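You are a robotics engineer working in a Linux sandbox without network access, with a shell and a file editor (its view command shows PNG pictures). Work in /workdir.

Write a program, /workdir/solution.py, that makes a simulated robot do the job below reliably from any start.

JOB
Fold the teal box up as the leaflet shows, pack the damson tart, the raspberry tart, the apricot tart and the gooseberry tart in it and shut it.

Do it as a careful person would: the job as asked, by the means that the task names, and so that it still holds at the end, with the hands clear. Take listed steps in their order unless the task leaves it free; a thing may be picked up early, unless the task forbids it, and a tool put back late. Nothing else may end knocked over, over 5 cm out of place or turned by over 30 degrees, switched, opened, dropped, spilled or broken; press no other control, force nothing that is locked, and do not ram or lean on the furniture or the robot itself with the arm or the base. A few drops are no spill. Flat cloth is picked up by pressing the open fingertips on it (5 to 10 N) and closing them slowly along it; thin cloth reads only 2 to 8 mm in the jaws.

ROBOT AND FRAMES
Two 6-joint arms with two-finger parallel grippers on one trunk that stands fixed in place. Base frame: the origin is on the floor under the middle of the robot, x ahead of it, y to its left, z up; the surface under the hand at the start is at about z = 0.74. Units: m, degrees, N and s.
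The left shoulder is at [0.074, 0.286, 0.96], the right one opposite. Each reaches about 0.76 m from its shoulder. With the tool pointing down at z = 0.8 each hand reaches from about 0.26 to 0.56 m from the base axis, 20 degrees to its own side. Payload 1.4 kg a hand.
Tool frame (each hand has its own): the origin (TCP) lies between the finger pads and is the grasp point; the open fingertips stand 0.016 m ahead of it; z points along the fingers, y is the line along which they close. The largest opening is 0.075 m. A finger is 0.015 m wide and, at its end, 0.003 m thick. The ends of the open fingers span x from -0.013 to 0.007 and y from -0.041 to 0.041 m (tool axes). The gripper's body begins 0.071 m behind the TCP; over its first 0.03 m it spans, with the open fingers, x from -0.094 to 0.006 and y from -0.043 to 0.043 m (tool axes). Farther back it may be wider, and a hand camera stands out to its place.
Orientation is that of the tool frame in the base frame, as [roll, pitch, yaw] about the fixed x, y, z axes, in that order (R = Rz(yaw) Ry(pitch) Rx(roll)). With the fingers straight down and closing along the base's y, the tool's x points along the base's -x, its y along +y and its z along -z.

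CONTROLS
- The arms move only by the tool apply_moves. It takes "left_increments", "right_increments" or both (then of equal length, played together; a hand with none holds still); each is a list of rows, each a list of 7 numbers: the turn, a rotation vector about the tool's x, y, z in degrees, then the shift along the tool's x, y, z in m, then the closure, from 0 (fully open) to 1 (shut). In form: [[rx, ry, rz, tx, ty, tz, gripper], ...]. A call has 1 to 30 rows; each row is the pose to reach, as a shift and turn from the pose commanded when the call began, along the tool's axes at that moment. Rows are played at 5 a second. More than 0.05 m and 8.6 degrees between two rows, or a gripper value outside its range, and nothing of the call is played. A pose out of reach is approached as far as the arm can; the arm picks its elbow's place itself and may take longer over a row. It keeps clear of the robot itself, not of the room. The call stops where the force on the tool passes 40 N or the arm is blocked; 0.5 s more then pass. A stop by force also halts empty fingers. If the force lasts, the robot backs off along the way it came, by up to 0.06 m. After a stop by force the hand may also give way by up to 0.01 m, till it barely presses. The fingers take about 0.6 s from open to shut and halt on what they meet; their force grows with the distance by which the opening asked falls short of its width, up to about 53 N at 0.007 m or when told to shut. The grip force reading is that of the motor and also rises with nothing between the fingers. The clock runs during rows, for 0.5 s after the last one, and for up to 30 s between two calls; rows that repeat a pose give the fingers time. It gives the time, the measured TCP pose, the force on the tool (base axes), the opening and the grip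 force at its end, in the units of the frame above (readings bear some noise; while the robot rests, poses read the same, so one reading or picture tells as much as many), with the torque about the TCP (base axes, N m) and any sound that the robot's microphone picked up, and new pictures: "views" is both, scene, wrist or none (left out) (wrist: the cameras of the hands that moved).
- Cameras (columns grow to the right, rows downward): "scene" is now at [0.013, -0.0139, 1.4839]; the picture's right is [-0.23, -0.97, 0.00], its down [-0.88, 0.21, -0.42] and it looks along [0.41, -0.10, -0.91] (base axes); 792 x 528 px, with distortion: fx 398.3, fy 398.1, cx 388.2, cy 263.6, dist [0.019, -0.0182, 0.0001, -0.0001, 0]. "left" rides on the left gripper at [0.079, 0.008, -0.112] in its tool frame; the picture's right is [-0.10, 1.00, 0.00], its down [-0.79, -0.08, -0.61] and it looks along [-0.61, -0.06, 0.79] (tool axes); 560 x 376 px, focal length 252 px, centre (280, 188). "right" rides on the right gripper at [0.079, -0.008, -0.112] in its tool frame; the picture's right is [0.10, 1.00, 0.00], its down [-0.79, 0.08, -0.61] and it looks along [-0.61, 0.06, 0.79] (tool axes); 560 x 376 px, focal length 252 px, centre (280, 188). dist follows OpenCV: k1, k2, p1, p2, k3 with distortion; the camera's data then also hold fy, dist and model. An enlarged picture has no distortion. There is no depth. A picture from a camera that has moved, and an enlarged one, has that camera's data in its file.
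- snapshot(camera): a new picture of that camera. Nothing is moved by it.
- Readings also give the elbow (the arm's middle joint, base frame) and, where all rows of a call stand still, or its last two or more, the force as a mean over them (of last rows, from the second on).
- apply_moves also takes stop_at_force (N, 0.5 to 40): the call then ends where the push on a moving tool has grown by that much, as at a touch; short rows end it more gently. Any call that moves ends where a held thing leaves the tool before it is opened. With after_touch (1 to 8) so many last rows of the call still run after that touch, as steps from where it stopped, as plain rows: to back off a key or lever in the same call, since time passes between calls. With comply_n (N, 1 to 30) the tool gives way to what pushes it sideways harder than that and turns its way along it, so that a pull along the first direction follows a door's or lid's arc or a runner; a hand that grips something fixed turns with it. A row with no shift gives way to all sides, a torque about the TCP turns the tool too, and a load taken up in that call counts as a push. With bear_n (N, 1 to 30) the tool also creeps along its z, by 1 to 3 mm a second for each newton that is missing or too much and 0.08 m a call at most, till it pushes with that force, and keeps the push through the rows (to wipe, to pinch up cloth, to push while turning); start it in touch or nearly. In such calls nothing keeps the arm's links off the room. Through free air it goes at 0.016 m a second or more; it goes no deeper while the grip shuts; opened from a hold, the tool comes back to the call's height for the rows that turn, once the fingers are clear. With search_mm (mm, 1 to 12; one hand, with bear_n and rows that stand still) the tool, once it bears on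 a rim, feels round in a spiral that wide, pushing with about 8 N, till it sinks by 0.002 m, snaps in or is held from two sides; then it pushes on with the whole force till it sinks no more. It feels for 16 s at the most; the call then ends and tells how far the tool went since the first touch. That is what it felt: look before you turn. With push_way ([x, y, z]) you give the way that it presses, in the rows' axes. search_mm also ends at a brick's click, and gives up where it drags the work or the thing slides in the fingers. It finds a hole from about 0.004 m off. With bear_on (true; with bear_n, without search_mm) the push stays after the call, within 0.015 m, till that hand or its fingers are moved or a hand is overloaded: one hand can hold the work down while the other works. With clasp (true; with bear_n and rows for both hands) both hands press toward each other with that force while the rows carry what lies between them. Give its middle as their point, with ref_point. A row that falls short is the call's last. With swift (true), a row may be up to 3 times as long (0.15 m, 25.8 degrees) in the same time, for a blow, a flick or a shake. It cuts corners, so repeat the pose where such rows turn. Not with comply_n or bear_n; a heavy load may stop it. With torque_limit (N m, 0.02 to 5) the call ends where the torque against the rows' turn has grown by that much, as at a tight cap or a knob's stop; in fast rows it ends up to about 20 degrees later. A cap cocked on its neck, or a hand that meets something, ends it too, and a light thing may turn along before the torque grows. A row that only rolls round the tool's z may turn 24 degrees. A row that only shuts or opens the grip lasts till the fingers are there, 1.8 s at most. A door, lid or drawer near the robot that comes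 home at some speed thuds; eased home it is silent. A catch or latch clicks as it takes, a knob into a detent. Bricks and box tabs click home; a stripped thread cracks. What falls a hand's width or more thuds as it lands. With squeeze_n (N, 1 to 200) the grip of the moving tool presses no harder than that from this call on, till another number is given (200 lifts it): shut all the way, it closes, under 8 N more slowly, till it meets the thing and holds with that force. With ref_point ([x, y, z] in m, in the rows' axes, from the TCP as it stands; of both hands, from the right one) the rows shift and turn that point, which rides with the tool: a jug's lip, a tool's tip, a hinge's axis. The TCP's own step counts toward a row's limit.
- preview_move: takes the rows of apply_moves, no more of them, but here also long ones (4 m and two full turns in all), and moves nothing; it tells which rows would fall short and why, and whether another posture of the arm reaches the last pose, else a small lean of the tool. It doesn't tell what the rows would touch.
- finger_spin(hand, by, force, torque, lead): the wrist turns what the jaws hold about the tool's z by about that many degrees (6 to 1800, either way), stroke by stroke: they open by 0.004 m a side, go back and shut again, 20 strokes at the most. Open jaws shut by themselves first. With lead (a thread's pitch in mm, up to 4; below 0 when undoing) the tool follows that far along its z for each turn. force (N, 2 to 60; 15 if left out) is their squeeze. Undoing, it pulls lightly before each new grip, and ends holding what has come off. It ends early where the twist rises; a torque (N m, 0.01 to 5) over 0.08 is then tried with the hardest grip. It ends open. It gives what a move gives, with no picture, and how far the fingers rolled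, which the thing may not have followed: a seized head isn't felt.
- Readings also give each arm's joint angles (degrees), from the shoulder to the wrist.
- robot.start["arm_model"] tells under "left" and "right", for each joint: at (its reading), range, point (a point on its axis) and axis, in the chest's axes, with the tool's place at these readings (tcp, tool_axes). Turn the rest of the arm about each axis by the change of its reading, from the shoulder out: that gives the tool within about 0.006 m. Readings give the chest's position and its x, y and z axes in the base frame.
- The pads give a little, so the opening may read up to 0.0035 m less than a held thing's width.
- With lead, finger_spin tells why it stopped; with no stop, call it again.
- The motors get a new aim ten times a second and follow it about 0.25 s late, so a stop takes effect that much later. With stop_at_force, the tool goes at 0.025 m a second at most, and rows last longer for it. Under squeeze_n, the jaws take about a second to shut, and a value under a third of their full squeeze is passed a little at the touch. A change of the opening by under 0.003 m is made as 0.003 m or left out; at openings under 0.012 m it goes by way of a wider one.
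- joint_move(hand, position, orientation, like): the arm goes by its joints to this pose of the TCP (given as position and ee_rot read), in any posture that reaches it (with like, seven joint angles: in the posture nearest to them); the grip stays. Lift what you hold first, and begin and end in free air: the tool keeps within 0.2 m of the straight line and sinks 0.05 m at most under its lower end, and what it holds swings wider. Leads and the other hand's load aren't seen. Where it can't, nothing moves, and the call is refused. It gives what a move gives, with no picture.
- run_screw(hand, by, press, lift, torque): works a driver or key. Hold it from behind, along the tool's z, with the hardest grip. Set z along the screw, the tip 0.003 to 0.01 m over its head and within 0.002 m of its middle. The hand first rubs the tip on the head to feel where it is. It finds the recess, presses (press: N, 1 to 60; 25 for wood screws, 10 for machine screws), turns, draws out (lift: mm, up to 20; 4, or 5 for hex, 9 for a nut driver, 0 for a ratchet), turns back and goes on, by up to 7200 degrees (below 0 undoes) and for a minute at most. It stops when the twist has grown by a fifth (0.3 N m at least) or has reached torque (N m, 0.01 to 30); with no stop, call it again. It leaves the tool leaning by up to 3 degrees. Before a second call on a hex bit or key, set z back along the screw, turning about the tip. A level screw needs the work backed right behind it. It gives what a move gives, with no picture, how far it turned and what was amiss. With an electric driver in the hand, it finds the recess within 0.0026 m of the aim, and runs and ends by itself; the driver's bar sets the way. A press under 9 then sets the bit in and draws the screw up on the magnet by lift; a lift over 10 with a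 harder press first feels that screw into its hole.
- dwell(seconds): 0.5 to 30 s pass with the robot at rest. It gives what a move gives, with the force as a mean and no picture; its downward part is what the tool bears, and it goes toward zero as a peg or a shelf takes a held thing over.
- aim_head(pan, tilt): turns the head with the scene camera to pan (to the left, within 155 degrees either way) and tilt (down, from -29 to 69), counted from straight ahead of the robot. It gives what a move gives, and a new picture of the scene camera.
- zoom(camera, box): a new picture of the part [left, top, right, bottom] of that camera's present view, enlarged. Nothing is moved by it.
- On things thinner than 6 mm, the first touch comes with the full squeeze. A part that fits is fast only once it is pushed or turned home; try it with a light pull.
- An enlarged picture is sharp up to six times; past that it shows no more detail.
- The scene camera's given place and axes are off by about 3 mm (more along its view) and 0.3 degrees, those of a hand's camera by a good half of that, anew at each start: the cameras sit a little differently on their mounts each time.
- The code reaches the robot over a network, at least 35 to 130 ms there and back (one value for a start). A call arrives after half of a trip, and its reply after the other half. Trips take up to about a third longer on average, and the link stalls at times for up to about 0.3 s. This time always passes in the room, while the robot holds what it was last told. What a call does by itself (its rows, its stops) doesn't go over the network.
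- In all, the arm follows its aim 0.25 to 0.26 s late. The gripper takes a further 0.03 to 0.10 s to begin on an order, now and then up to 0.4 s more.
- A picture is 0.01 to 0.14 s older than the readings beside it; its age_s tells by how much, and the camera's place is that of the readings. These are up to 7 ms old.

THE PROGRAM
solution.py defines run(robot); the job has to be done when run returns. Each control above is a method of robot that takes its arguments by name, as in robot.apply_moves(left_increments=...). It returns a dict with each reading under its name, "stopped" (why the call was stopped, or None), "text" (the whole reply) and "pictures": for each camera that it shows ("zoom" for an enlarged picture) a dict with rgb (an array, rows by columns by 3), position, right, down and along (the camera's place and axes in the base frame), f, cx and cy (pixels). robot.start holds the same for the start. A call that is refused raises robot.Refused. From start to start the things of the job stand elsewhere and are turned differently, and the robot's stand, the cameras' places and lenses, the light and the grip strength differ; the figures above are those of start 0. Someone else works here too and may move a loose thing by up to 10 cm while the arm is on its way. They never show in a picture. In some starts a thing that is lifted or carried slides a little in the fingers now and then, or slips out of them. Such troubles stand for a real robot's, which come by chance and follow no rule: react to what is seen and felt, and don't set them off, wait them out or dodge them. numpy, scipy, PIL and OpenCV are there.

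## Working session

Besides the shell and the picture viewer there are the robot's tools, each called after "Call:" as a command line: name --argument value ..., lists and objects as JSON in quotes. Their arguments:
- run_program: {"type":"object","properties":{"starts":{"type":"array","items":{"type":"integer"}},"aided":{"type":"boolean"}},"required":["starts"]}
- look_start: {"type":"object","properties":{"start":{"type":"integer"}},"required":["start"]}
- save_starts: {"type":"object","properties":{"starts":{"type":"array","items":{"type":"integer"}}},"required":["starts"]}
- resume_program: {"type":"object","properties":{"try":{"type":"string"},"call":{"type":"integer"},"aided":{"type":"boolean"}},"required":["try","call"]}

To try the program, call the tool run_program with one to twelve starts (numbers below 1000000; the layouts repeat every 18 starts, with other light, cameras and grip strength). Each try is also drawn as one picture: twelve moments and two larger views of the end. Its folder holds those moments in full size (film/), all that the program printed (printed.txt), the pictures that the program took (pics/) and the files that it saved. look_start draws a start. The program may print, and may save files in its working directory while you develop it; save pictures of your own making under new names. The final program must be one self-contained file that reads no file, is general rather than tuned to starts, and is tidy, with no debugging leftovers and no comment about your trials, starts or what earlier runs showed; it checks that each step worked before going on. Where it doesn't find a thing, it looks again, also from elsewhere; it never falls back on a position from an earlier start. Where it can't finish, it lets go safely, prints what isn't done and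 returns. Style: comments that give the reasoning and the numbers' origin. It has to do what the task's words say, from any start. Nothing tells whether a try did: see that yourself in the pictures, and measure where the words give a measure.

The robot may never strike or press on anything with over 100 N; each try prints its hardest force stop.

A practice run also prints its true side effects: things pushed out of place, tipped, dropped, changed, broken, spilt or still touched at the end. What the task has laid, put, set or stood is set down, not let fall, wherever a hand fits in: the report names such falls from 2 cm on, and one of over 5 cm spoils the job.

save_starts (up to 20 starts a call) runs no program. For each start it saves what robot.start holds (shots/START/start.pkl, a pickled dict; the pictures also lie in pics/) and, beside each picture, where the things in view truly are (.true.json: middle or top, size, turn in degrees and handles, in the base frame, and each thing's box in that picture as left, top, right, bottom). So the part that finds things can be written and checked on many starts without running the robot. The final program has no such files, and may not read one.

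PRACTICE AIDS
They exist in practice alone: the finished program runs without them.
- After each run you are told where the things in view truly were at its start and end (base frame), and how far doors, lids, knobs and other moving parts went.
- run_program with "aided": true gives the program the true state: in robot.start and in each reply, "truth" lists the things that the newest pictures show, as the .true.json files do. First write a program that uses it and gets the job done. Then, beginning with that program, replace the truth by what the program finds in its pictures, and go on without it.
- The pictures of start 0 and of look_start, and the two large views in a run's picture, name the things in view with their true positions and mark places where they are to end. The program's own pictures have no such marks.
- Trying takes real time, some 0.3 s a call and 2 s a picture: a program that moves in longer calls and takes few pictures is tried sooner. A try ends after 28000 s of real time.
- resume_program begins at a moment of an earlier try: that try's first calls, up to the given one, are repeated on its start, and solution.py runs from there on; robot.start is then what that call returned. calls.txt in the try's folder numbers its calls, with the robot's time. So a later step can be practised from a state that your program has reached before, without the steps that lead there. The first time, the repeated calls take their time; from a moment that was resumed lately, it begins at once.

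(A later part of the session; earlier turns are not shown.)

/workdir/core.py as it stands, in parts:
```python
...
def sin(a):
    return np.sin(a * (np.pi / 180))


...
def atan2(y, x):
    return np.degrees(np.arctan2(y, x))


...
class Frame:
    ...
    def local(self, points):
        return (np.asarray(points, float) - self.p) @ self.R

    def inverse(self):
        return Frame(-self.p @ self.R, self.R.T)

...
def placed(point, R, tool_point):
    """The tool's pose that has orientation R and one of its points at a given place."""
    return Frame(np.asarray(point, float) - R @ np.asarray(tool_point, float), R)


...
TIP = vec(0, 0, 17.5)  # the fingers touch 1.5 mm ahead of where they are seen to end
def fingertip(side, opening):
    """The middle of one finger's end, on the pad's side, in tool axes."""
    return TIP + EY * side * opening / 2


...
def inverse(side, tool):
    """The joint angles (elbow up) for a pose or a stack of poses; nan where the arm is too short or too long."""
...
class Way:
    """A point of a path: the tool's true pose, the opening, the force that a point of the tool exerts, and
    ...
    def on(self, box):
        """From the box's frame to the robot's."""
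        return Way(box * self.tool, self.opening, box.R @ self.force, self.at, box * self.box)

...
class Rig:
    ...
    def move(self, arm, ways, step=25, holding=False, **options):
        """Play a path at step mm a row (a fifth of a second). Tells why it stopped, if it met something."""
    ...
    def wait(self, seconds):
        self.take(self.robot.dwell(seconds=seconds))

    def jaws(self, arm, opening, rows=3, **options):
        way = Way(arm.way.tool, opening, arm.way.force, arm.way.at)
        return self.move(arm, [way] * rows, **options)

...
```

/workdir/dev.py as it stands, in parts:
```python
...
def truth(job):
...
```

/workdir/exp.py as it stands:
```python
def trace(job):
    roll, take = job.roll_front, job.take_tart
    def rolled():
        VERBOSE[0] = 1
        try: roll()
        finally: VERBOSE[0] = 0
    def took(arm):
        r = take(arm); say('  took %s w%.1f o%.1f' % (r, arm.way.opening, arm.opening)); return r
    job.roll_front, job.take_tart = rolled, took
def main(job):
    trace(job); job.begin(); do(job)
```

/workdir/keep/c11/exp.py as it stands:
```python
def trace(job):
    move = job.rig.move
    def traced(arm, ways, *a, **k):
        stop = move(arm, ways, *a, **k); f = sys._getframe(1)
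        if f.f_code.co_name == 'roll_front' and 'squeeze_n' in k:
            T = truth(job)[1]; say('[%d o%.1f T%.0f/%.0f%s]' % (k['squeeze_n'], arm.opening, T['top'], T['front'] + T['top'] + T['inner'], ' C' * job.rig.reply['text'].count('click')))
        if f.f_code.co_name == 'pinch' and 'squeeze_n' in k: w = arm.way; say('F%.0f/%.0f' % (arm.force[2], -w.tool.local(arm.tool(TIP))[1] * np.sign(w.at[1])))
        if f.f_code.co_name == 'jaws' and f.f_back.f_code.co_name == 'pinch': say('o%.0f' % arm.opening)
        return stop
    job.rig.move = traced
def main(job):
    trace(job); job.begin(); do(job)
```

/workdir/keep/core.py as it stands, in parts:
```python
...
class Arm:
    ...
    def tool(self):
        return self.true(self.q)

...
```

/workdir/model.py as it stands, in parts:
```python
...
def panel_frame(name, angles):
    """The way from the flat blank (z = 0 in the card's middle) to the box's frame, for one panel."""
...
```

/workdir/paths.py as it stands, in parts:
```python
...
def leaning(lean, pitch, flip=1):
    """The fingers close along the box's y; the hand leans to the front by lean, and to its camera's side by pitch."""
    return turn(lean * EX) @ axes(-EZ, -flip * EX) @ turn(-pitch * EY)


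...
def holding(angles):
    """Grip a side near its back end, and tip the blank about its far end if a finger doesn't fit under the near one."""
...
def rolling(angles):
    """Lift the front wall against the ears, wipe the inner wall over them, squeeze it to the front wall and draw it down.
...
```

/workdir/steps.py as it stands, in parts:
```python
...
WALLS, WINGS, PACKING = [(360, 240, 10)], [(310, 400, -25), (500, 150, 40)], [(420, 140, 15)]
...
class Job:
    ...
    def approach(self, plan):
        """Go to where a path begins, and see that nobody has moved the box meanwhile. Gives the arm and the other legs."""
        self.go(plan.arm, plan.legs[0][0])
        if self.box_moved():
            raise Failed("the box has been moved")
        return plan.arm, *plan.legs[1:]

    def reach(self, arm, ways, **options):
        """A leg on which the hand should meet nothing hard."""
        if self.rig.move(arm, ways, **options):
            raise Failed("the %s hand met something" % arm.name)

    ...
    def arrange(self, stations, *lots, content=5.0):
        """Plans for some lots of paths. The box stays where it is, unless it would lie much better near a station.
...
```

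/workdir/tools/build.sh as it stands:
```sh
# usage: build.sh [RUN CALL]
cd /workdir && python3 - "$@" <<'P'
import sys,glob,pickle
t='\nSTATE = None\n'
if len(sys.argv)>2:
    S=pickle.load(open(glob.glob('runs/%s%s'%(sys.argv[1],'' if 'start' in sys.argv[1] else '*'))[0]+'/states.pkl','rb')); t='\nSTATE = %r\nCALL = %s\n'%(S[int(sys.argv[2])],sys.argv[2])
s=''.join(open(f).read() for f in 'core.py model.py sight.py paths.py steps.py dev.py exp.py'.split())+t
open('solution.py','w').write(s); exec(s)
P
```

```bash
cd /workdir && mkdir -p keep/c16 && cp core.py model.py sight.py paths.py steps.py main.py dev.py keep/c16/ && cat > keep/roll_lib.py <<'E'
def st(job, tag=''):
    T = truth(job)[1]; tab = panel_frame('inner', T)([(45, -189.8, z) for z in (-1.5, 1.5)]); r = job.right
    print('%-7s F%.1f T%.1f I%.1f s%.0f/%.0f e%.0f/%.0f tab %.1f %.2f tip %.0f %.0f o%.1f g%.0f Fz%.0f %s' % (tag, T['front'], T['top'], T['inner'], T['sideL'], T['sideR'], T['fearL'], T['fearR'],
          tab[:, 1].mean(), tab[:, 2].min(), *(truth(job)[0] or job.box).local(r.tool(fingertip(1, r.opening)))[1:], r.opening, r.grip, r.force[2], 'CLICK' * job.rig.clicks))
def setup(job):
    holder, roller = job.arrange(WALLS, holding(job.angles), rolling(job.angles))
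    rig, (left, around, tipped, upright) = job.rig, job.approach(holder)
    job.reach(left, around, step=10, squeeze_n=30)
    rig.jaws(left, 0, rows=1)
    rig.move(left, upright + tipped, step=8)
    t = job.box.inverse() * roller.legs[-1][-1].tool; pitch = atan2(t.R[0, 2], -t.R[2, 2]); x = t(TIP)[0]
    print('x %.0f pitch %.0f' % (x, pitch))
    def way(y, z, lean, opening, push=0.0, press=0.0):
        at = fingertip(1, opening)
        return Way(placed((x, y, z), leaning(lean, pitch), at), opening, (0, push, -press), at).on(job.box)
    def go(*p, step=10, n=1, show=True, **k):
        rig.move(job.right, [way(*p)] * n, step=step, **k); show and st(job, '%d,%d' % p[:2])
    return way, go, upright, pitch
def lift(job, way, go, upright):
    job.go(job.right, way(-205, 48, 40, 0)); job.reach(job.right, [way(-200, 18, 40, 0), way(-164, 16, 40, 0)], step=10, squeeze_n=30)
    job.rig.move(job.left, upright, step=8)
    for p in [(-164, 50, 40, 0, 0, -1), (-148, 70, 40, 0, 1, -1), (-120, 76, 40, 0, 2), (-90, 80, 35, 45, 3), (-70, 79, 35, 45, 4, 2)]: go(*p, show=False)
E
cat keep/roll_lib.py > exp.py; cat >> exp.py <<'E'
def main(job):
    way, go, upright, pitch = setup(job); rig, right = job.rig, job.right; low = 6 + 6 * sin(pitch)
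    lift(job, way, go, upright)
    for p in [(-57, 67, 35, 45, 4, 4), (-52, 50, 17, 45, 3, 5), (-50, 33, 0, 45, 2, 5), (-56, 20, 0, 38, 1, 3), (-63, 13, 0, 26, 0, 1)]: go(*p)
    rig.wait(8); st(job, 'held')
    go(-63, 6, 0, 26); go(-74, 5, 0, 14)
    for lean in (0, 7, 0): go(-82, low - 2 + lean / 4, lean, 0, n=2, squeeze_n=40)
    rig.wait(2); st(job, 'held')
    rig.jaws(right, 15); st(job, 'open')
    for sq in (10, 16, 22):
        go(-76, low + 12, 0, 15, n=2, step=8)
        rig.jaws(right, 0, squeeze_n=sq); st(job, 'sq%d' % sq)
        go(-83, low, 0, 0, 0, 1.2 * sq, n=3); go(-83, low, 0, 0, show=False)
        rig.jaws(right, 15); st(job, 'open')
E
sh tools/build.sh 108_start116 292
```

```text
(no output)
```

Call:
resume_program --try "108_start116" --call 292 --aided true

```text
start 116: the program ran to its end; ended at 710 s after 4 calls; force stops 1, the hardest at 40 N; side effects: none; picture: runs/109_start116/film.png
truly, at the start (base frame, m): teal box middle [0.388, 0.035, 0.741], turned -2.0 degrees; damson tart middle [0.526, -0.325, 0.761], turned -32.0 degrees; teal box inside top [0.388, 0.037, 0.743], turned -2.0 degrees; raspberry tart middle [0.598, -0.369, 0.761], turned -9.0 degrees; apricot tart middle [0.574, -0.248, 0.761], turned 14.0 degrees; gooseberry tart middle [0.645, -0.293, 0.761], turned 37.0 degrees; teal box left side middle [0.282, 0.039, 0.741], turned to 0.0 degrees (shut 90.0, open 0.0); teal box left back ear middle [0.286, 0.149, 0.741], turned to 0.0 degrees (shut 90.0, open 0.0); teal box left front ear middle [0.278, -0.074, 0.741], turned to -0.0 degrees (shut 90.0, open 0.0); teal box back wall middle [0.391, 0.146, 0.741], turned to -0.0 degrees (shut 90.0, open 0.0); teal box front wall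 middle [0.384, -0.076, 0.741], turned to -0.0 degrees (shut 90.0, open 0.0); teal box wall top middle [0.383, -0.103, 0.741], turned to -0.0 degrees (shut 90.0, open 0.0); teal box left lid wing middle [0.3, 0.258, 0.741], turned to 0.0 degrees (shut 90.0, open 0.0); teal box inner wall middle [0.382, -0.13, 0.741], turned to 0.0 degrees (shut 90.0, open 0.0); teal box right side middle [0.493, 0.031, 0.741], turned to 0.0 degrees (shut 90.0, open 0.0); teal box lid middle [0.395, 0.251, 0.741], turned to 0.0 degrees (shut 90.0, open 0.0)
truly, at the end (base frame, m): teal box middle [0.364, 0.243, 0.742], turned 3.0 degrees; damson tart middle [0.526, -0.325, 0.761], turned -32.0 degrees; teal box inside top [0.364, 0.245, 0.743], turned 3.0 degrees; raspberry tart middle [0.598, -0.369, 0.761], turned -9.0 degrees; apricot tart middle [0.574, -0.248, 0.761], turned 14.0 degrees; gooseberry tart middle [0.645, -0.293, 0.761], turned 37.0 degrees; teal box left back ear middle [0.271, 0.348, 0.765], turned to -0.1 degrees (shut 90.0, open 0.0); teal box left side middle [0.278, 0.238, 0.765], turned to 76.8 degrees (shut 90.0, open 0.0); teal box back wall middle [0.358, 0.354, 0.742], turned to -0.1 degrees (shut 90.0, open 0.0); teal box left front ear middle [0.311, 0.155, 0.772], turned to 85.9 degrees (shut 90.0, open 0.0); teal box left lid wing middle [0.256, 0.457, 0.742], turned to 0.0 degrees (shut 90.0, open 0.0); teal box right back ear middle [0.444, 0.358, 0.765], turned to -0.0 degrees (shut 90.0, open 0.0); teal box lid middle [0.352, 0.459, 0.741], turned to 0.1 degrees (shut 90.0, open 0.0); teal box right side middle [0.45, 0.248, 0.765], turned to 78.9 degrees (shut 90.0, open 0.0); teal box front wall middle [0.371, 0.133, 0.742], turned to 0.2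 degrees (shut 90.0, open 0.0); teal box right front ear middle [0.427, 0.161, 0.771], turned to 85.4 degrees (shut 90.0, open 0.0)
truly, parts that move: teal box left side turns from 90 (shut) to 0 (open) degrees: 0 at the start, 0 to 132.2 on the way, 76.8 at the end; teal box left back ear turns from 90 (shut) to 0 (open) degrees: 0 at the start, -0.1 to 0 on the way, -0.1 at the end; teal box left front ear turns from 90 (shut) to 0 (open) degrees: -0 at the start, -1.1 to 148.8 on the way, 85.9 at the end; teal box back wall turns from 90 (shut) to 0 (open) degrees: -0 at the start, -0.5 to 0.6 on the way, -0.1 at the end; teal box front wall turns from 90 (shut) to 0 (open) degrees: -0 at the start, -0 to 0.4 on the way, 0.2 at the end; teal box wall top turns from 90 (shut) to 0 (open) degrees: -0 at the start, -0 to -0 on the way, -0 at the end; teal box left lid wing turns from 90 (shut) to 0 (open) degrees: 0 at the start, 0 to 0 on the way, 0 at the end; teal box inner wall turns from 90 (shut) to 0 (open) degrees: 0 at the start, 0 to 0 on the way, -0 at the end



























































































































































































































































































































































































































































































































































































































































































































































































































































































































































































































































































































































































































































































































































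



































































































































































































































































































































































































































































































































































































































































































































































































































































































































































































































































































































shape[1::-1])
                ~~~~~~~~~~~~^^^^^^^
TypeError: 'NoneType' object is not subscriptable
```

```bash
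cd /workdir && head -30 runs/109_start116/printed.txt | cut -c1-220; grep -n "pictures" sight.py steps.py core.py
```

```text
  setup l8 r4
 File "solution.py", line 2160, in setup
    rig, (left, around, tipped, upright) = job.rig, job.approach(holder)
                                                    ~~~~~~~~~~~~^^^^^^^^
  File "solution.py", line 1664, in approach
    if self.box_moved():
       ~~~~~~~~~~~~~~^^
  File "solution.py", line 1585, in box_moved
    return TableMap(self.head.view(self.box(card_points(self.angles)), 60)).astray(self.box, self.angles, self.map) > 500
                    ~~~~~~~~~~~~~~^^^^^^^^^^^^^^^^^^^^^^^^^^^^^^^^^^^^^^^^
  File "solution.py", line 908, in view
    size = vec(*self.picture["rgb"].shape[1::-1])
                ~~~~~~~~~~~~^^^^^^^
TypeError: 'NoneType' object is not subscriptable

END calls 296 real 5s














sight.py:3:# ---------------------------------------------------------------- pictures
sight.py:319:    """The scene camera. It stays as it is aimed, so that its one error can be taken out of all pictures."""
sight.py:327:            self.gaze, self.picture = gaze, self.rig.reply["pictures"]["scene"]
sight.py:377:def camera_mount(pictures, given):
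sight.py:380:    They are dark and stay in place, so in the mean of some pictures they stand out against whatever was behind.
sight.py:382:    view = View({**pictures[0], "rgb": np.mean([picture["rgb"] for picture in pictures], 0)}, given)
steps.py:84:        return self.rig.zoom(arm.name, (0, 0), self.rig.robot.start["pictures"][arm.name]["rgb"].shape[1::-1])
core.py:3:The box is modelled as panels on creases, and that model is fitted to the head's pictures after every
core.py:405:        return self.robot.zoom(camera=camera, box=[int(round(v)) for v in (*low, *high)])["pictures"]["zoom"]
```

```bash
cd /workdir && sed -i 's/^def setup(job):/def setup(job):\n    job.look()/' keep/roll_lib.py exp.py && sh tools/build.sh 108_start116 292; cat > tools/l.sh <<'E'
# printed text of the newest run
sed '/^END calls/q' /workdir/runs/$(ls /workdir/runs | tail -1)/printed.txt | grep -v '^$' | cut -c1-${W:-170}
E
```

```text
(no output)
```

Call:
resume_program --try "108_start116" --call 292 --aided true

```text
start 116: the program ran to its end; ended at 788 s after 48 calls; force stops 0; side effects: sr box left side is still touched; picture: runs/110_start116/film.png
truly, at the start (base frame, m): teal box middle [0.388, 0.035, 0.741], turned -2.0 degrees; damson tart middle [0.526, -0.325, 0.761], turned -32.0 degrees; teal box inside top [0.388, 0.037, 0.743], turned -2.0 degrees; raspberry tart middle [0.598, -0.369, 0.761], turned -9.0 degrees; apricot tart middle [0.574, -0.248, 0.761], turned 14.0 degrees; gooseberry tart middle [0.645, -0.293, 0.761], turned 37.0 degrees; teal box left side middle [0.282, 0.039, 0.741], turned to 0.0 degrees (shut 90.0, open 0.0); teal box left back ear middle [0.286, 0.149, 0.741], turned to 0.0 degrees (shut 90.0, open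 0.0); teal box left front ear middle [0.278, -0.074, 0.741], turned to -0.0 degrees (shut 90.0, open 0.0); teal box back wall middle [0.391, 0.146, 0.741], turned to -0.0 degrees (shut 90.0, open 0.0); teal box front wall middle [0.384, -0.076, 0.741], turned to -0.0 degrees (shut 90.0, open 0.0); teal box wall top middle [0.383, -0.103, 0.741], turned to -0.0 degrees (shut 90.0, open 0.0); teal box left lid wing middle [0.3, 0.258, 0.741], turned to 0.0 degrees (shut 90.0, open 0.0); teal box inner wall middle [0.382, -0.13, 0.741], turned to 0.0 degrees (shut 90.0, open 0.0); teal box right side middle [0.493, 0.031, 0.741], turned to 0.0 degrees (shut 90.0, open 0.0); teal box lid middle [0.395, 0.251, 0.741], turned to 0.0 degrees (shut 90.0, open 0.0)
truly, at the end (base frame, m): teal box middle [0.365, 0.242, 0.742], turned 3.0 degrees; damson tart middle [0.526, -0.325, 0.761], turned -32.0 degrees; teal box inside top [0.365, 0.243, 0.743], turned 3.0 degrees; raspberry tart middle [0.598, -0.369, 0.761], turned -9.0 degrees; apricot tart middle [0.574, -0.248, 0.761], turned 14.0 degrees; gooseberry tart middle [0.645, -0.293, 0.761], turned 37.0 degrees; teal box front wall middle [0.369, 0.155, 0.766], turned to 89.4 degrees (shut 90.0, open 0.0); teal box inner wall middle [0.369, 0.162, 0.767], turned to 96.6 degrees (shut 90.0, open 0.0); teal box wall top middle [0.369, 0.158, 0.79], turned to 82.5 degrees (shut 90.0, open 0.0); teal box left front ear middle [0.317, 0.156, 0.766], turned to 89.6 degrees (shut 90.0, open 0.0); teal box left back ear middle [0.277, 0.347, 0.765], turned to -0.1 degrees (shut 90.0, open 0.0); teal box right front ear middle [0.422, 0.161, 0.766], turned to 89.6 degrees (shut 90.0, open 0.0); teal box left side middle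 [0.283, 0.237, 0.766], turned to 89.4 degrees (shut 90.0, open 0.0); teal box back wall middle [0.359, 0.352, 0.742], turned to 0.1 degrees (shut 90.0, open 0.0); teal box right side middle [0.447, 0.246, 0.766], turned to 88.9 degrees (shut 90.0, open 0.0); teal box left lid wing middle [0.258, 0.456, 0.742], turned to 0.0 degrees (shut 90.0, open 0.0)
truly, parts that move: teal box left side turns from 90 (shut) to 0 (open) degrees: 0 at the start, 0 to 90.5 on the way, 89.4 at the end; teal box left back ear turns from 90 (shut) to 0 (open) degrees: 0 at the start, -0.1 to 0 on the way, -0.1 at the end; teal box left front ear turns from 90 (shut) to 0 (open) degrees: -0 at the start, -0 to 104.1 on the way, 89.6 at the end; teal box back wall turns from 90 (shut) to 0 (open) degrees: -0 at the start, -0.2 to 1.8 on the way, 0.1 at the end; teal box front wall turns from 90 (shut) to 0 (open) degrees: -0 at the start, -0 to 91.1 on the way, 89.4 at the end; teal box wall top turns from 90 (shut) to 0 (open) degrees: -0 at the start, -0 to 96.9 on the way, 82.5 at the end; teal box left lid wing turns from 90 (shut) to 0 (open) degrees: 0 at the start, 0 to 0 on the way, 0 at the end; teal box inner wall turns from 90 (shut) to 0 (open) degrees: 0 at the start, 0 to 109.5 on the way, 96.6 at the end


















































































































































































































































































































































































































































































































































































































































































































































































































































































































































































































































































































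



































































































































































































































































































































































































































































































































































































































































































































































































































































































































































































































































































































































































































































































































































































































































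  setup l8 r4
```

```bash
cd /workdir && sh tools/l.sh
```

```text
#298 s96 (364 245 4) sideR=79 fearR=86 sideL=77 fearL=86
  setup l8 r4
x 0 pitch 35
-57,67  F90.9 T42.5 I14.9 s90/80 e97/98 tab -40.1 78.65 tip -53 68 o45.4 g0 Fz4 
-52,50  F91.1 T64.5 I25.3 s90/85 e104/100 tab -31.3 50.16 tip -47 51 o45.4 g0 Fz5 
-50,33  F90.6 T69.8 I48.3 s90/87 e94/94 tab -37.4 27.35 tip -40 32 o45.6 g0 Fz4 
-56,20  F89.6 T86.8 I48.3 s90/89 e90/92 tab -45.9 15.00 tip -48 21 o37.7 g1 Fz5 
-63,13  F89.2 T96.7 I57.5 s90/90 e90/90 tab -59.0 5.07 tip -62 16 o25.2 g3 Fz7 
held    F89.1 T96.7 I57.5 s90/90 e90/90 tab -59.0 5.11 tip -61 16 o25.2 g2 Fz4 
-63,6   F89.1 T96.9 I61.4 s90/90 e90/90 tab -62.2 3.74 tip -61 11 o25.2 g2 Fz4 
-74,5   F89.0 T84.5 I79.4 s90/89 e90/90 tab -66.7 3.74 tip -66 10 o20.1 g22 Fz3 
-82,7   F89.9 T70.7 I109.5 s90/88 e90/90 tab -80.5 3.49 tip -77 10 o9.0 g32 Fz4 
-82,9   F89.8 T69.1 I109.4 s90/88 e90/90 tab -79.2 3.65 tip -74 12 o10.9 g38 Fz2 
-82,7   F90.1 T74.1 I106.2 s90/88 e90/90 tab -80.5 3.09 tip -75 10 o8.7 g32 Fz4 
held    F90.1 T74.1 I106.2 s90/88 e90/90 tab -80.5 3.09 tip -75 10 o8.7 g32 Fz2 
open    F89.6 T75.9 I103.0 s90/88 e90/90 tab -79.3 2.93 tip -72 9 o14.6 g0 Fz0 
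-76,21  F89.6 T76.5 I102.4 s90/88 e90/90 tab -79.3 2.86 tip -73 20 o14.6 g0 Fz-1 
sq10    F89.7 T77.1 I103.1 s89/89 e90/90 tab -80.3 2.80 tip -75 23 o9.4 g11 Fz1 
-83,9   F89.6 T82.4 I98.1 s89/89 e90/90 tab -80.5 2.21 tip -76 5 o9.4 g10 Fz13 CLICKCLICK
open    F89.5 T82.0 I97.1 s89/89 e90/90 tab -79.3 2.25 tip -72 10 o15.3 g0 Fz-1 CLICKCLICK
-76,21  F89.5 T82.0 I97.1 s89/89 e90/90 tab -79.3 2.25 tip -73 20 o15.3 g0 Fz-2 CLICKCLICK
sq16    F89.6 T82.1 I98.4 s89/89 e90/90 tab -80.5 2.25 tip -76 20 o8.8 g32 Fz-0 CLICKCLICK
-83,9   F90.2 T82.1 I98.4 s89/89 e90/90 tab -80.5 2.17 tip -81 5 o8.8 g32 Fz29 CLICKCLICK
open    F89.5 T81.6 I97.4 s89/89 e90/90 tab -79.2 2.30 tip -74 12 o15.0 g0 Fz2 CLICKCLICK
-76,21  F89.5 T81.6 I97.4 s89/89 e90/90 tab -79.2 2.30 tip -73 20 o15.0 g0 Fz-1 CLICKCLICK
sq22    F89.7 T81.8 I98.7 s89/89 e90/90 tab -80.5 2.27 tip -76 21 o9.2 g19 Fz0 CLICKCLICK
-83,9   F89.9 T82.8 I97.8 s89/89 e90/90 tab -80.6 2.13 tip -81 -6 o9.0 g38 Fz26 CLICKCLICK
open    F89.4 T82.5 I96.6 s89/89 e90/90 tab -79.3 2.20 tip -74 5 o14.6 g0 Fz-4 CLICKCLICK
END calls 340 real 137s
```

```bash
cd /workdir; sed -i 's/(truth(job)\[0\] or job.box)/job.box/' keep/roll_lib.py; cat >> keep/roll_lib.py <<'E'
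def seat(job, go, low):
    rig, right = job.rig, job.right
    for sq in (10, 10, 13, 13):
        rig.jaws(right, 15); st(job, 'open')
        go(-76, low + 11, 0, 15, n=2, step=8, show=False)
        rig.jaws(right, 0, squeeze_n=sq); st(job, 'sq%d' % sq)
        go(-83, low + 2, 0, 0, 0, min(1.2 * right.grip, 28), n=3); go(-83, low + 2, 0, 0, show=False)
        if rig.clicks: break
    rig.jaws(right, 15); st(job, 'open')
E
cat keep/roll_lib.py > exp.py; cat >> exp.py <<'E'
def main(job):
    way, go, upright, pitch = setup(job); rig, right = job.rig, job.right; low = 6 + 6 * sin(pitch)
    lift(job, way, go, upright)
    for p in [(-55, 69, 35, 45, 4, 4), (-44, 50, 17, 45, 3, 5), (-41, 33, 0, 45, 2, 5), (-47, 15, 0, 38, 1, 3), (-60, 4, 0, 28, 0, 1), (-74, 5, 0, 14)]: go(*p, show=p[1] < 10)
    rig.move(right, [way(-82, low - 2 + lean / 4, lean, 0) for lean in (0, 0, 7, 7, 7, 0)], step=10, squeeze_n=40); st(job, 'clamp')
    rig.wait(8)
    seat(job, go, low)
E
sh tools/build.sh 108_start116 292
```

```text
(no output)
```

Call:
resume_program --try "108_start116" --call 292 --aided true

```text
start 116: the program ran to its end; ended at 793 s after 49 calls; force stops 0; side effects: sr box front is still touched; sr box inner is still touched; sr box left side is still touched; picture: runs/111_start116/film.png
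truly, at the start (base frame, m): teal box middle [0.388, 0.035, 0.741], turned -2.0 degrees; damson tart middle [0.526, -0.325, 0.761], turned -32.0 degrees; teal box inside top [0.388, 0.037, 0.743], turned -2.0 degrees; raspberry tart middle [0.598, -0.369, 0.761], turned -9.0 degrees; apricot tart middle [0.574, -0.248, 0.761], turned 14.0 degrees; gooseberry tart middle [0.645, -0.293, 0.761], turned 37.0 degrees; teal box left side middle [0.282, 0.039, 0.741], turned to 0.0 degrees (shut 90.0, open 0.0); teal box left back ear middle [0.286, 0.149, 0.741], turned to 0.0 degrees (shut 90.0, open 0.0); teal box left front ear middle [0.278, -0.074, 0.741], turned to -0.0 degrees (shut 90.0, open 0.0); teal box back wall middle [0.391, 0.146, 0.741], turned to -0.0 degrees (shut 90.0, open 0.0); teal box front wall middle [0.384, -0.076, 0.741], turned to -0.0 degrees (shut 90.0, open 0.0); teal box wall top middle [0.383, -0.103, 0.741], turned to -0.0 degrees (shut 90.0, open 0.0); teal box left lid wing middle [0.3, 0.258, 0.741], turned to 0.0 degrees (shut 90.0, open 0.0); teal box inner wall middle [0.382, -0.13, 0.741], turned to 0.0 degrees (shut 90.0, open 0.0); teal box right side middle [0.493, 0.031, 0.741], turned to 0.0 degrees (shut 90.0, open 0.0); teal box lid middle [0.395, 0.251, 0.741], turned to 0.0 degrees (shut 90.0, open 0.0)
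truly, at the end (base frame, m): teal box middle [0.36, 0.242, 0.741], turned 3.0 degrees; damson tart middle [0.526, -0.325, 0.761], turned -32.0 degrees; teal box inside top [0.36, 0.243, 0.743], turned 3.0 degrees; raspberry tart middle [0.598, -0.369, 0.761], turned -9.0 degrees; apricot tart middle [0.574, -0.248, 0.761], turned 14.0 degrees; gooseberry tart middle [0.645, -0.293, 0.761], turned 37.0 degrees; teal box inner wall middle [0.364, 0.164, 0.77], turned to 114.9 degrees (shut 90.0, open 0.0); teal box front wall middle [0.365, 0.155, 0.766], turned to 89.8 degrees (shut 90.0, open 0.0); teal box wall top middle [0.365, 0.158, 0.791], turned to 56.4 degrees (shut 90.0, open 0.0); teal box left front ear middle [0.313, 0.155, 0.765], turned to 89.6 degrees (shut 90.0, open 0.0); teal box left back ear middle [0.272, 0.347, 0.765], turned to -0.1 degrees (shut 90.0, open 0.0); teal box right front ear middle [0.418, 0.162, 0.767], turned to 89.6 degrees (shut 90.0, open 0.0); teal box left side middle [0.279, 0.237, 0.766], turned to 91.1 degrees (shut 90.0, open 0.0); teal box back wall middle [0.353, 0.352, 0.741], turned to 0.0 degrees (shut 90.0, open 0.0); teal box right side middle [0.442, 0.247, 0.766], turned to 87.8 degrees (shut 90.0, open 0.0); teal box left lid wing middle [0.251, 0.455, 0.742], turned to 0.3 degrees (shut 90.0, open 0.0)
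truly, parts that move: teal box left side turns from 90 (shut) to 0 (open) degrees: 0 at the start, 0 to 91.9 on the way, 91.1 at the end; teal box left back ear turns from 90 (shut) to 0 (open) degrees: 0 at the start, -0.1 to 0 on the way, -0.1 at the end; teal box left front ear turns from 90 (shut) to 0 (open) degrees: -0 at the start, -0 to 107.6 on the way, 89.6 at the end; teal box back wall turns from 90 (shut) to 0 (open) degrees: -0 at the start, -0.1 to 1.7 on the way, 0 at the end; teal box front wall turns from 90 (shut) to 0 (open) degrees: -0 at the start, -0 to 91.2 on the way, 89.8 at the end; teal box wall top turns from 90 (shut) to 0 (open) degrees: -0 at the start, -0 to 64.8 on the way, 56.4 at the end; teal box left lid wing turns from 90 (shut) to 0 (open) degrees: 0 at the start, 0 to 0.3 on the way, 0.3 at the end; teal box inner wall turns from 90 (shut) to 0 (open) degrees: 0 at the start, 0 to 121.3 on the way, 114.9 at the end




















































































































































































































































































































































































































































































































































































































































































































































































































































































































































































































































































































































































































































































































































































































































































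

































































































































































































































































































































































































































































































































































































































































































































































































































































































































































































































































































  setup l8 r4
```

```bash
cd /workdir && sh tools/l.sh
```

```text
#298 s96 (364 245 4) sideR=79 fearR=86 sideL=77 fearL=86
  setup l8 r4
x 0 pitch 35
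-60,4   F88.3 T63.5 I92.3 s90/87 e90/89 tab -61.1 8.60 tip -58 4 o28.1 g1 Fz2 
-74,5   F89.6 T64.8 I108.6 s90/88 e90/90 tab -75.1 4.33 tip -72 4 o14.3 g3 Fz-1 
clamp   F90.4 T63.4 I116.4 s90/88 e90/90 tab -80.5 4.21 tip -81 6 o8.5 g32 Fz-1 
open    F89.9 T56.1 I115.9 s90/88 e90/90 tab -74.4 5.26 tip -75 7 o14.8 g2 Fz-0 
sq10    F90.6 T58.2 I121.2 s92/88 e90/90 tab -80.4 4.72 tip -81 18 o8.3 g31 Fz1 
-83,11  F90.5 T60.2 I119.3 s92/88 e90/90 tab -80.4 4.53 tip -86 -2 o8.5 g31 Fz33 
open    F90.0 T56.4 I116.4 s90/88 e90/90 tab -75.0 5.15 tip -76 13 o13.4 g1 Fz0 
sq10    F90.6 T58.5 I120.7 s92/88 e90/90 tab -80.3 4.68 tip -80 18 o8.8 g14 Fz-0 
-83,11  F90.5 T60.3 I119.2 s92/88 e90/90 tab -80.4 4.52 tip -80 0 o9.4 g11 Fz13 
open    F89.9 T55.2 I116.1 s91/88 e90/90 tab -73.9 5.42 tip -74 7 o15.3 g2 Fz-1 
sq13    F90.6 T58.1 I121.2 s92/88 e90/90 tab -80.4 4.72 tip -80 17 o8.7 g21 Fz-1 
-83,11  F90.5 T60.5 I119.0 s92/88 e90/90 tab -80.4 4.50 tip -84 -2 o9.2 g24 Fz26 
open    F89.9 T55.3 I116.2 s91/88 e90/90 tab -74.0 5.39 tip -74 11 o15.0 g1 Fz-1 
sq13    F90.6 T58.0 I121.3 s92/88 e90/90 tab -80.4 4.73 tip -80 18 o8.3 g28 Fz-1 
-83,11  F90.5 T60.4 I119.1 s92/88 e90/90 tab -80.4 4.51 tip -86 -3 o8.7 g28 Fz33 
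open    F89.8 T56.4 I114.9 s91/88 e90/90 tab -73.8 5.32 tip -75 12 o14.6 g1 Fz0 
END calls 341 real 150s
```

```bash
cd /workdir; cat >> keep/roll_lib.py <<'E'
def finish(job, way, go, low):
    rig, right = job.rig, job.right
    for p in [(-55, 69, 35, 45, 4, 4), (-66, 57, 20, 24, 3, 7), (-68, 50, 10, 21, 3, 9), (-68, 40, 0, 21, 3, 9)]: go(*p)
    rig.wait(8); st(job, 'held')
    for p in [(-65, 24, 0, 24, 1, 4), (-64, 14, 0, 24, 0, 2), (-64, 5, 0, 24, 0, 1), (-74, 5, 0, 14)]: go(*p)
    rig.move(right, [way(-82, low - 2 + lean / 4, lean, 0) for lean in (0, 0, 7, 7, 7, 0)], step=10, squeeze_n=40); st(job, 'clamp')
    seat(job, go, low)
E
cat keep/roll_lib.py > exp.py; cat >> exp.py <<'E'
def main(job):
    way, go, upright, pitch = setup(job); low = 6 + 6 * sin(pitch)
    lift(job, way, go, upright)
    finish(job, way, go, low)
E
sh tools/build.sh 108_start116 292
```

```text
(no output)
```

Call:
resume_program --try "108_start116" --call 292 --aided true

```text
start 116: the program ran to its end; ended at 789 s after 51 calls; force stops 3, the hardest at 48 N; side effects: sr box left side is still touched; sr box inner is still touched; picture: runs/112_start116/film.png
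truly, at the start (base frame, m): teal box middle [0.388, 0.035, 0.741], turned -2.0 degrees; damson tart middle [0.526, -0.325, 0.761], turned -32.0 degrees; teal box inside top [0.388, 0.037, 0.743], turned -2.0 degrees; raspberry tart middle [0.598, -0.369, 0.761], turned -9.0 degrees; apricot tart middle [0.574, -0.248, 0.761], turned 14.0 degrees; gooseberry tart middle [0.645, -0.293, 0.761], turned 37.0 degrees; teal box left side middle [0.282, 0.039, 0.741], turned to 0.0 degrees (shut 90.0, open 0.0); teal box left back ear middle [0.286, 0.149, 0.741], turned to 0.0 degrees (shut 90.0, open 0.0); teal box left front ear middle [0.278, -0.074, 0.741], turned to -0.0 degrees (shut 90.0, open 0.0); teal box back wall middle [0.391, 0.146, 0.741], turned to -0.0 degrees (shut 90.0, open 0.0); teal box front wall middle [0.384, -0.076, 0.741], turned to -0.0 degrees (shut 90.0, open 0.0); teal box wall top middle [0.383, -0.103, 0.741], turned to -0.0 degrees (shut 90.0, open 0.0); teal box left lid wing middle [0.3, 0.258, 0.741], turned to 0.0 degrees (shut 90.0, open 0.0); teal box inner wall middle [0.382, -0.13, 0.741], turned to 0.0 degrees (shut 90.0, open 0.0); teal box right side middle [0.493, 0.031, 0.741], turned to 0.0 degrees (shut 90.0, open 0.0); teal box lid middle [0.395, 0.251, 0.741], turned to 0.0 degrees (shut 90.0, open 0.0)
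truly, at the end (base frame, m): teal box middle [0.369, 0.226, 0.744], turned 1.0 degrees; damson tart middle [0.526, -0.325, 0.761], turned -32.0 degrees; teal box inside top [0.369, 0.228, 0.745], turned 1.0 degrees; raspberry tart middle [0.598, -0.369, 0.761], turned -9.0 degrees; apricot tart middle [0.574, -0.248, 0.761], turned 14.0 degrees; gooseberry tart middle [0.645, -0.293, 0.761], turned 37.0 degrees; teal box inner wall middle [0.37, 0.157, 0.773], turned to 63.7 degrees (shut 90.0, open 0.0); teal box front wall middle [0.37, 0.139, 0.768], turned to 87.8 degrees (shut 90.0, open 0.0); teal box left back ear middle [0.285, 0.335, 0.767], turned to -0.1 degrees (shut 90.0, open 0.0); teal box left front ear middle [0.318, 0.141, 0.769], turned to 89.4 degrees (shut 90.0, open 0.0); teal box wall top middle [0.37, 0.141, 0.793], turned to 86.0 degrees (shut 90.0, open 0.0); teal box left side middle [0.287, 0.224, 0.768], turned to 89.1 degrees (shut 90.0, open 0.0); teal box right front ear middle [0.423, 0.144, 0.769], turned to 89.5 degrees (shut 90.0, open 0.0); teal box back wall middle [0.366, 0.337, 0.743], turned to -0.3 degrees (shut 90.0, open 0.0); teal box right side middle [0.451, 0.228, 0.768], turned to 89.1 degrees (shut 90.0, open 0.0); teal box left lid wing middle [0.269, 0.443, 0.742], turned to 0.0 degrees (shut 90.0, open 0.0)
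truly, parts that move: teal box left side turns from 90 (shut) to 0 (open) degrees: 0 at the start, 0 to 90.6 on the way, 89.1 at the end; teal box left back ear turns from 90 (shut) to 0 (open) degrees: 0 at the start, -0.1 to 0 on the way, -0.1 at the end; teal box left front ear turns from 90 (shut) to 0 (open) degrees: -0 at the start, -0 to 106.2 on the way, 89.4 at the end; teal box back wall turns from 90 (shut) to 0 (open) degrees: -0 at the start, -0.8 to 1.7 on the way, -0.3 at the end; teal box front wall turns from 90 (shut) to 0 (open) degrees: -0 at the start, -0 to 91.2 on the way, 87.8 at the end; teal box wall top turns from 90 (shut) to 0 (open) degrees: -0 at the start, -0 to 92.2 on the way, 86 at the end; teal box left lid wing turns from 90 (shut) to 0 (open) degrees: 0 at the start, 0 to 0 on the way, 0 at the end; teal box inner wall turns from 90 (shut) to 0 (open) degrees: 0 at the start, 0 to 70 on the way, 63.7 at the end



























































































































































































































































































































































































































































































































































































































































































































































































































































































































































































































































































































































































































































































































































































































































































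







































































































































































































































































































































































































































































































































































































































































































































































































































































































































































































































   STOP #322 row 6 (right hand): force 45 N  o2.4/0.0 g29.8/16.1
```

```bash
cd /workdir && sh tools/l.sh
```

```text
#298 s96 (364 245 4) sideR=79 fearR=86 sideL=77 fearL=86
  setup l8 r4
x 0 pitch 35
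-55,69  F90.9 T42.8 I15.4 s90/80 e98/98 tab -39.8 78.03 tip -52 68 o45.4 g0 Fz6 
-66,57  F91.2 T51.8 I20.0 s90/82 e106/99 tab -34.0 66.38 tip -59 57 o25.2 g4 Fz8 
-68,50  F91.1 T62.5 I23.5 s90/84 e106/99 tab -31.4 53.58 tip -61 50 o21.1 g7 Fz12 
-68,40  F90.9 T57.0 I46.6 s90/85 e102/98 tab -33.4 39.63 tip -62 45 o20.2 g3 Fz19 
held    F90.8 T61.2 I43.7 s90/86 e98/97 tab -33.5 38.25 tip -62 45 o20.6 g3 Fz19 
-65,24  F90.8 T63.1 I40.5 s90/86 e97/96 tab -33.1 39.11 tip -61 42 o23.6 g0 Fz27 
-64,14  F90.8 T63.4 I40.7 s90/86 e97/96 tab -33.2 38.67 tip -63 36 o23.6 g1 Fz31 
   STOP #320 row 1 (right hand): force 41 N  o2.4/23.8 g29.9/1.6
-64,5   F90.4 T63.8 I41.3 s90/86 e90/95 tab -33.7 38.19 tip -61 46 o23.8 g2 Fz13 
   STOP #321 row 5 (right hand): force 48 N  o2.4/15.0 g29.7/5.5
-74,5   F90.5 T70.2 I41.3 s89/87 e90/95 tab -35.1 32.36 tip -68 47 o15.0 g6 Fz13 
   STOP #322 row 6 (right hand): force 45 N  o2.4/0.0 g29.8/16.1
clamp   F82.3 T74.4 I25.1 s89/86 e89/89 tab -38.6 48.86 tip -74 52 o0.0 g16 Fz3 
open    F78.8 T74.2 I25.8 s89/86 e89/88 tab -41.7 51.29 tip -66 52 o15.0 g0 Fz6 
sq10    F84.6 T83.7 I19.5 s89/89 e97/94 tab -36.7 42.77 tip -75 45 o0.0 g8 Fz19 
-83,11  F88.4 T88.5 I68.6 s90/89 e90/90 tab -61.3 5.37 tip -64 8 o0.0 g8 Fz8 
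open    F88.3 T89.5 I65.1 s90/89 e90/90 tab -59.4 6.16 tip -57 10 o14.5 g0 Fz2 
sq10    F88.4 T88.2 I70.0 s89/89 e90/90 tab -62.1 5.06 tip -75 13 o0.0 g5 Fz-0 
-83,11  F88.5 T90.3 I66.6 s90/89 e90/90 tab -61.1 5.19 tip -72 3 o0.0 g5 Fz8 
open    F88.4 T90.0 I65.5 s89/89 e90/90 tab -60.1 5.74 tip -58 7 o14.6 g0 Fz1 
sq13    F88.4 T88.2 I69.6 s89/89 e90/90 tab -61.8 5.18 tip -75 13 o0.0 g10 Fz-0 
-83,11  F88.5 T92.2 I63.3 s89/89 e90/90 tab -60.0 5.44 tip -71 -1 o0.0 g9 Fz12 
open    F88.1 T86.6 I67.0 s89/89 e90/90 tab -58.7 6.96 tip -52 8 o14.8 g0 Fz-1 
sq13    F87.6 T82.6 I68.4 s89/89 e89/89 tab -56.9 8.69 tip -72 14 o0.0 g9 Fz-0 
-83,11  F88.1 T88.5 I62.1 s89/89 e90/90 tab -56.5 7.93 tip -67 0 o0.0 g8 Fz9 
open    F87.8 T86.0 I63.7 s89/89 e89/90 tab -55.9 8.75 tip -55 9 o14.5 g0 Fz1 
END calls 343 real 138s
```

```bash
cd /workdir; python3 - <<'E'
s=open('keep/roll_lib.py').read(); s=s[:s.index('def finish')]+'''def finish(job, way, go, low):
    rig, right = job.rig, job.right; c = low - 6
    for p in [(-55, 69, 35, 45, 4, 4), (-46, 50, 17, 45, 3, 5), (-48, 35 + c, 0, 41, 2, 5), (-54, 24 + c, 0, 34, 1, 4), (-63, 15 + c, 0, 25, 0, 3)]: go(*p)
    rig.wait(8); st(job, 'held')
    for p in [(-63, 5, 0, 25, 0, 1), (-74, 5, 0, 14)]: go(*p)
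    rig.move(right, [way(-82, low - 2 + lean / 4, lean, 0) for lean in (0, 0, 7, 7, 7, 0)], step=10, squeeze_n=40); st(job, 'clamp')
    seat(job, go, low)
'''
open('keep/roll_lib.py','w').write(s)
E
cat keep/roll_lib.py > exp.py; cat >> exp.py <<'E'
def main(job):
    way, go, upright, pitch = setup(job); low = 6 + 6 * sin(pitch)
    lift(job, way, go, upright)
    finish(job, way, go, low)
E
sh tools/build.sh 108_start116 292
```

```text
(no output)
```

Call:
resume_program --try "108_start116" --call 292 --aided true

```text
start 116: the program ran to its end; ended at 769 s after 35 calls; force stops 0; side effects: sr box left side is still touched; picture: runs/113_start116/film.png
truly, at the start (base frame, m): teal box middle [0.388, 0.035, 0.741], turned -2.0 degrees; damson tart middle [0.526, -0.325, 0.761], turned -32.0 degrees; teal box inside top [0.388, 0.037, 0.743], turned -2.0 degrees; raspberry tart middle [0.598, -0.369, 0.761], turned -9.0 degrees; apricot tart middle [0.574, -0.248, 0.761], turned 14.0 degrees; gooseberry tart middle [0.645, -0.293, 0.761], turned 37.0 degrees; teal box left side middle [0.282, 0.039, 0.741], turned to 0.0 degrees (shut 90.0, open 0.0); teal box left back ear middle [0.286, 0.149, 0.741], turned to 0.0 degrees (shut 90.0, open 0.0); teal box left front ear middle [0.278, -0.074, 0.741], turned to -0.0 degrees (shut 90.0, open 0.0); teal box back wall middle [0.391, 0.146, 0.741], turned to -0.0 degrees (shut 90.0, open 0.0); teal box front wall middle [0.384, -0.076, 0.741], turned to -0.0 degrees (shut 90.0, open 0.0); teal box wall top middle [0.383, -0.103, 0.741], turned to -0.0 degrees (shut 90.0, open 0.0); teal box left lid wing middle [0.3, 0.258, 0.741], turned to 0.0 degrees (shut 90.0, open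 0.0); teal box inner wall middle [0.382, -0.13, 0.741], turned to 0.0 degrees (shut 90.0, open 0.0); teal box right side middle [0.493, 0.031, 0.741], turned to 0.0 degrees (shut 90.0, open 0.0); teal box lid middle [0.395, 0.251, 0.741], turned to 0.0 degrees (shut 90.0, open 0.0)
truly, at the end (base frame, m): teal box middle [0.365, 0.243, 0.742], turned 3.0 degrees; damson tart middle [0.526, -0.325, 0.761], turned -32.0 degrees; teal box inside top [0.365, 0.245, 0.743], turned 3.0 degrees; raspberry tart middle [0.598, -0.369, 0.761], turned -9.0 degrees; apricot tart middle [0.574, -0.248, 0.761], turned 14.0 degrees; gooseberry tart middle [0.645, -0.293, 0.761], turned 37.0 degrees; teal box inner wall middle [0.369, 0.163, 0.767], turned to 98.7 degrees (shut 90.0, open 0.0); teal box front wall middle [0.369, 0.156, 0.766], turned to 89.5 degrees (shut 90.0, open 0.0); teal box wall top middle [0.369, 0.159, 0.79], turned to 80.3 degrees (shut 90.0, open 0.0); teal box left front ear middle [0.317, 0.157, 0.766], turned to 89.6 degrees (shut 90.0, open 0.0); teal box left back ear middle [0.278, 0.349, 0.765], turned to -0.1 degrees (shut 90.0, open 0.0); teal box right front ear middle [0.422, 0.162, 0.766], turned to 89.6 degrees (shut 90.0, open 0.0); teal box left side middle [0.284, 0.239, 0.766], turned to 89.2 degrees (shut 90.0, open 0.0); teal box back wall middle [0.36, 0.354, 0.741], turned to 0.0 degrees (shut 90.0, open 0.0); teal box right side middle [0.447, 0.247, 0.766], turned to 88.7 degrees (shut 90.0, open 0.0); teal box left lid wing middle [0.259, 0.458, 0.742], turned to 0.1 degrees (shut 90.0, open 0.0)
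truly, parts that move: teal box left side turns from 90 (shut) to 0 (open) degrees: 0 at the start, 0 to 90.8 on the way, 89.2 at the end; teal box left back ear turns from 90 (shut) to 0 (open) degrees: 0 at the start, -0.1 to 0 on the way, -0.1 at the end; teal box left front ear turns from 90 (shut) to 0 (open) degrees: -0 at the start, -0 to 107 on the way, 89.6 at the end; teal box back wall turns from 90 (shut) to 0 (open) degrees: -0 at the start, -0.1 to 1.7 on the way, 0 at the end; teal box front wall turns from 90 (shut) to 0 (open) degrees: -0 at the start, -0 to 91.2 on the way, 89.5 at the end; teal box wall top turns from 90 (shut) to 0 (open) degrees: -0 at the start, -0 to 95.3 on the way, 80.3 at the end; teal box left lid wing turns from 90 (shut) to 0 (open) degrees: 0 at the start, 0 to 0.1 on the way, 0.1 at the end; teal box inner wall turns from 90 (shut) to 0 (open) degrees: 0 at the start, 0 to 105.2 on the way, 98.7 at the end























































































































































































































































































































































































































































































































































































































































































































































































































































































































































































































































































































































































































































































































































































































































































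






























































































































































































































































































































































































































































































































































































































































































































































































































































































































































































































































































  setup l8 r4
```

```bash
cd /workdir && sh tools/l.sh
```

```text
#298 s96 (364 245 4) sideR=79 fearR=86 sideL=77 fearL=86
  setup l8 r4
x 0 pitch 35
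-55,69  F91.0 T43.7 I15.0 s90/80 e100/98 tab -39.3 77.51 tip -54 67 o45.4 g0 Fz5 
-46,50  F91.2 T60.4 I30.3 s90/84 e107/100 tab -31.4 49.72 tip -41 50 o45.4 g0 Fz6 
-48,38  F90.7 T58.9 I55.2 s90/86 e96/97 tab -36.4 31.37 tip -41 36 o42.3 g0 Fz4 
-54,27  F90.5 T71.5 I60.6 s90/88 e91/93 tab -44.3 17.87 tip -50 28 o34.3 g1 Fz5 
-63,18  F88.8 T91.9 I66.6 s90/89 e90/90 tab -62.3 4.38 tip -63 17 o23.0 g2 Fz1 
held    F88.6 T92.9 I64.2 s90/89 e90/90 tab -61.3 4.78 tip -63 17 o23.5 g2 Fz2 
-63,5   F88.8 T95.3 I64.1 s90/90 e90/90 tab -63.1 3.72 tip -63 10 o23.6 g4 Fz8 
-74,5   F89.4 T83.7 I80.2 s90/89 e90/90 tab -66.6 3.70 tip -66 11 o19.6 g18 Fz8 
clamp   F89.9 T75.1 I105.2 s89/89 e90/90 tab -80.5 3.00 tip -78 11 o8.8 g33 Fz4 
open    F89.6 T76.2 I102.7 s89/88 e90/90 tab -79.3 2.90 tip -75 9 o14.8 g0 Fz1 
sq10    F89.7 T77.9 I102.5 s89/89 e90/90 tab -80.5 2.71 tip -78 19 o9.2 g20 Fz-1 
-83,11  F89.6 T80.7 I99.8 s89/89 e90/90 tab -80.5 2.41 tip -83 -2 o9.2 g21 Fz23 CLICKCLICK
open    F89.5 T80.3 I98.7 s89/89 e90/90 tab -79.3 2.44 tip -75 12 o15.0 g0 Fz0 CLICKCLICK
END calls 327 real 110s
```

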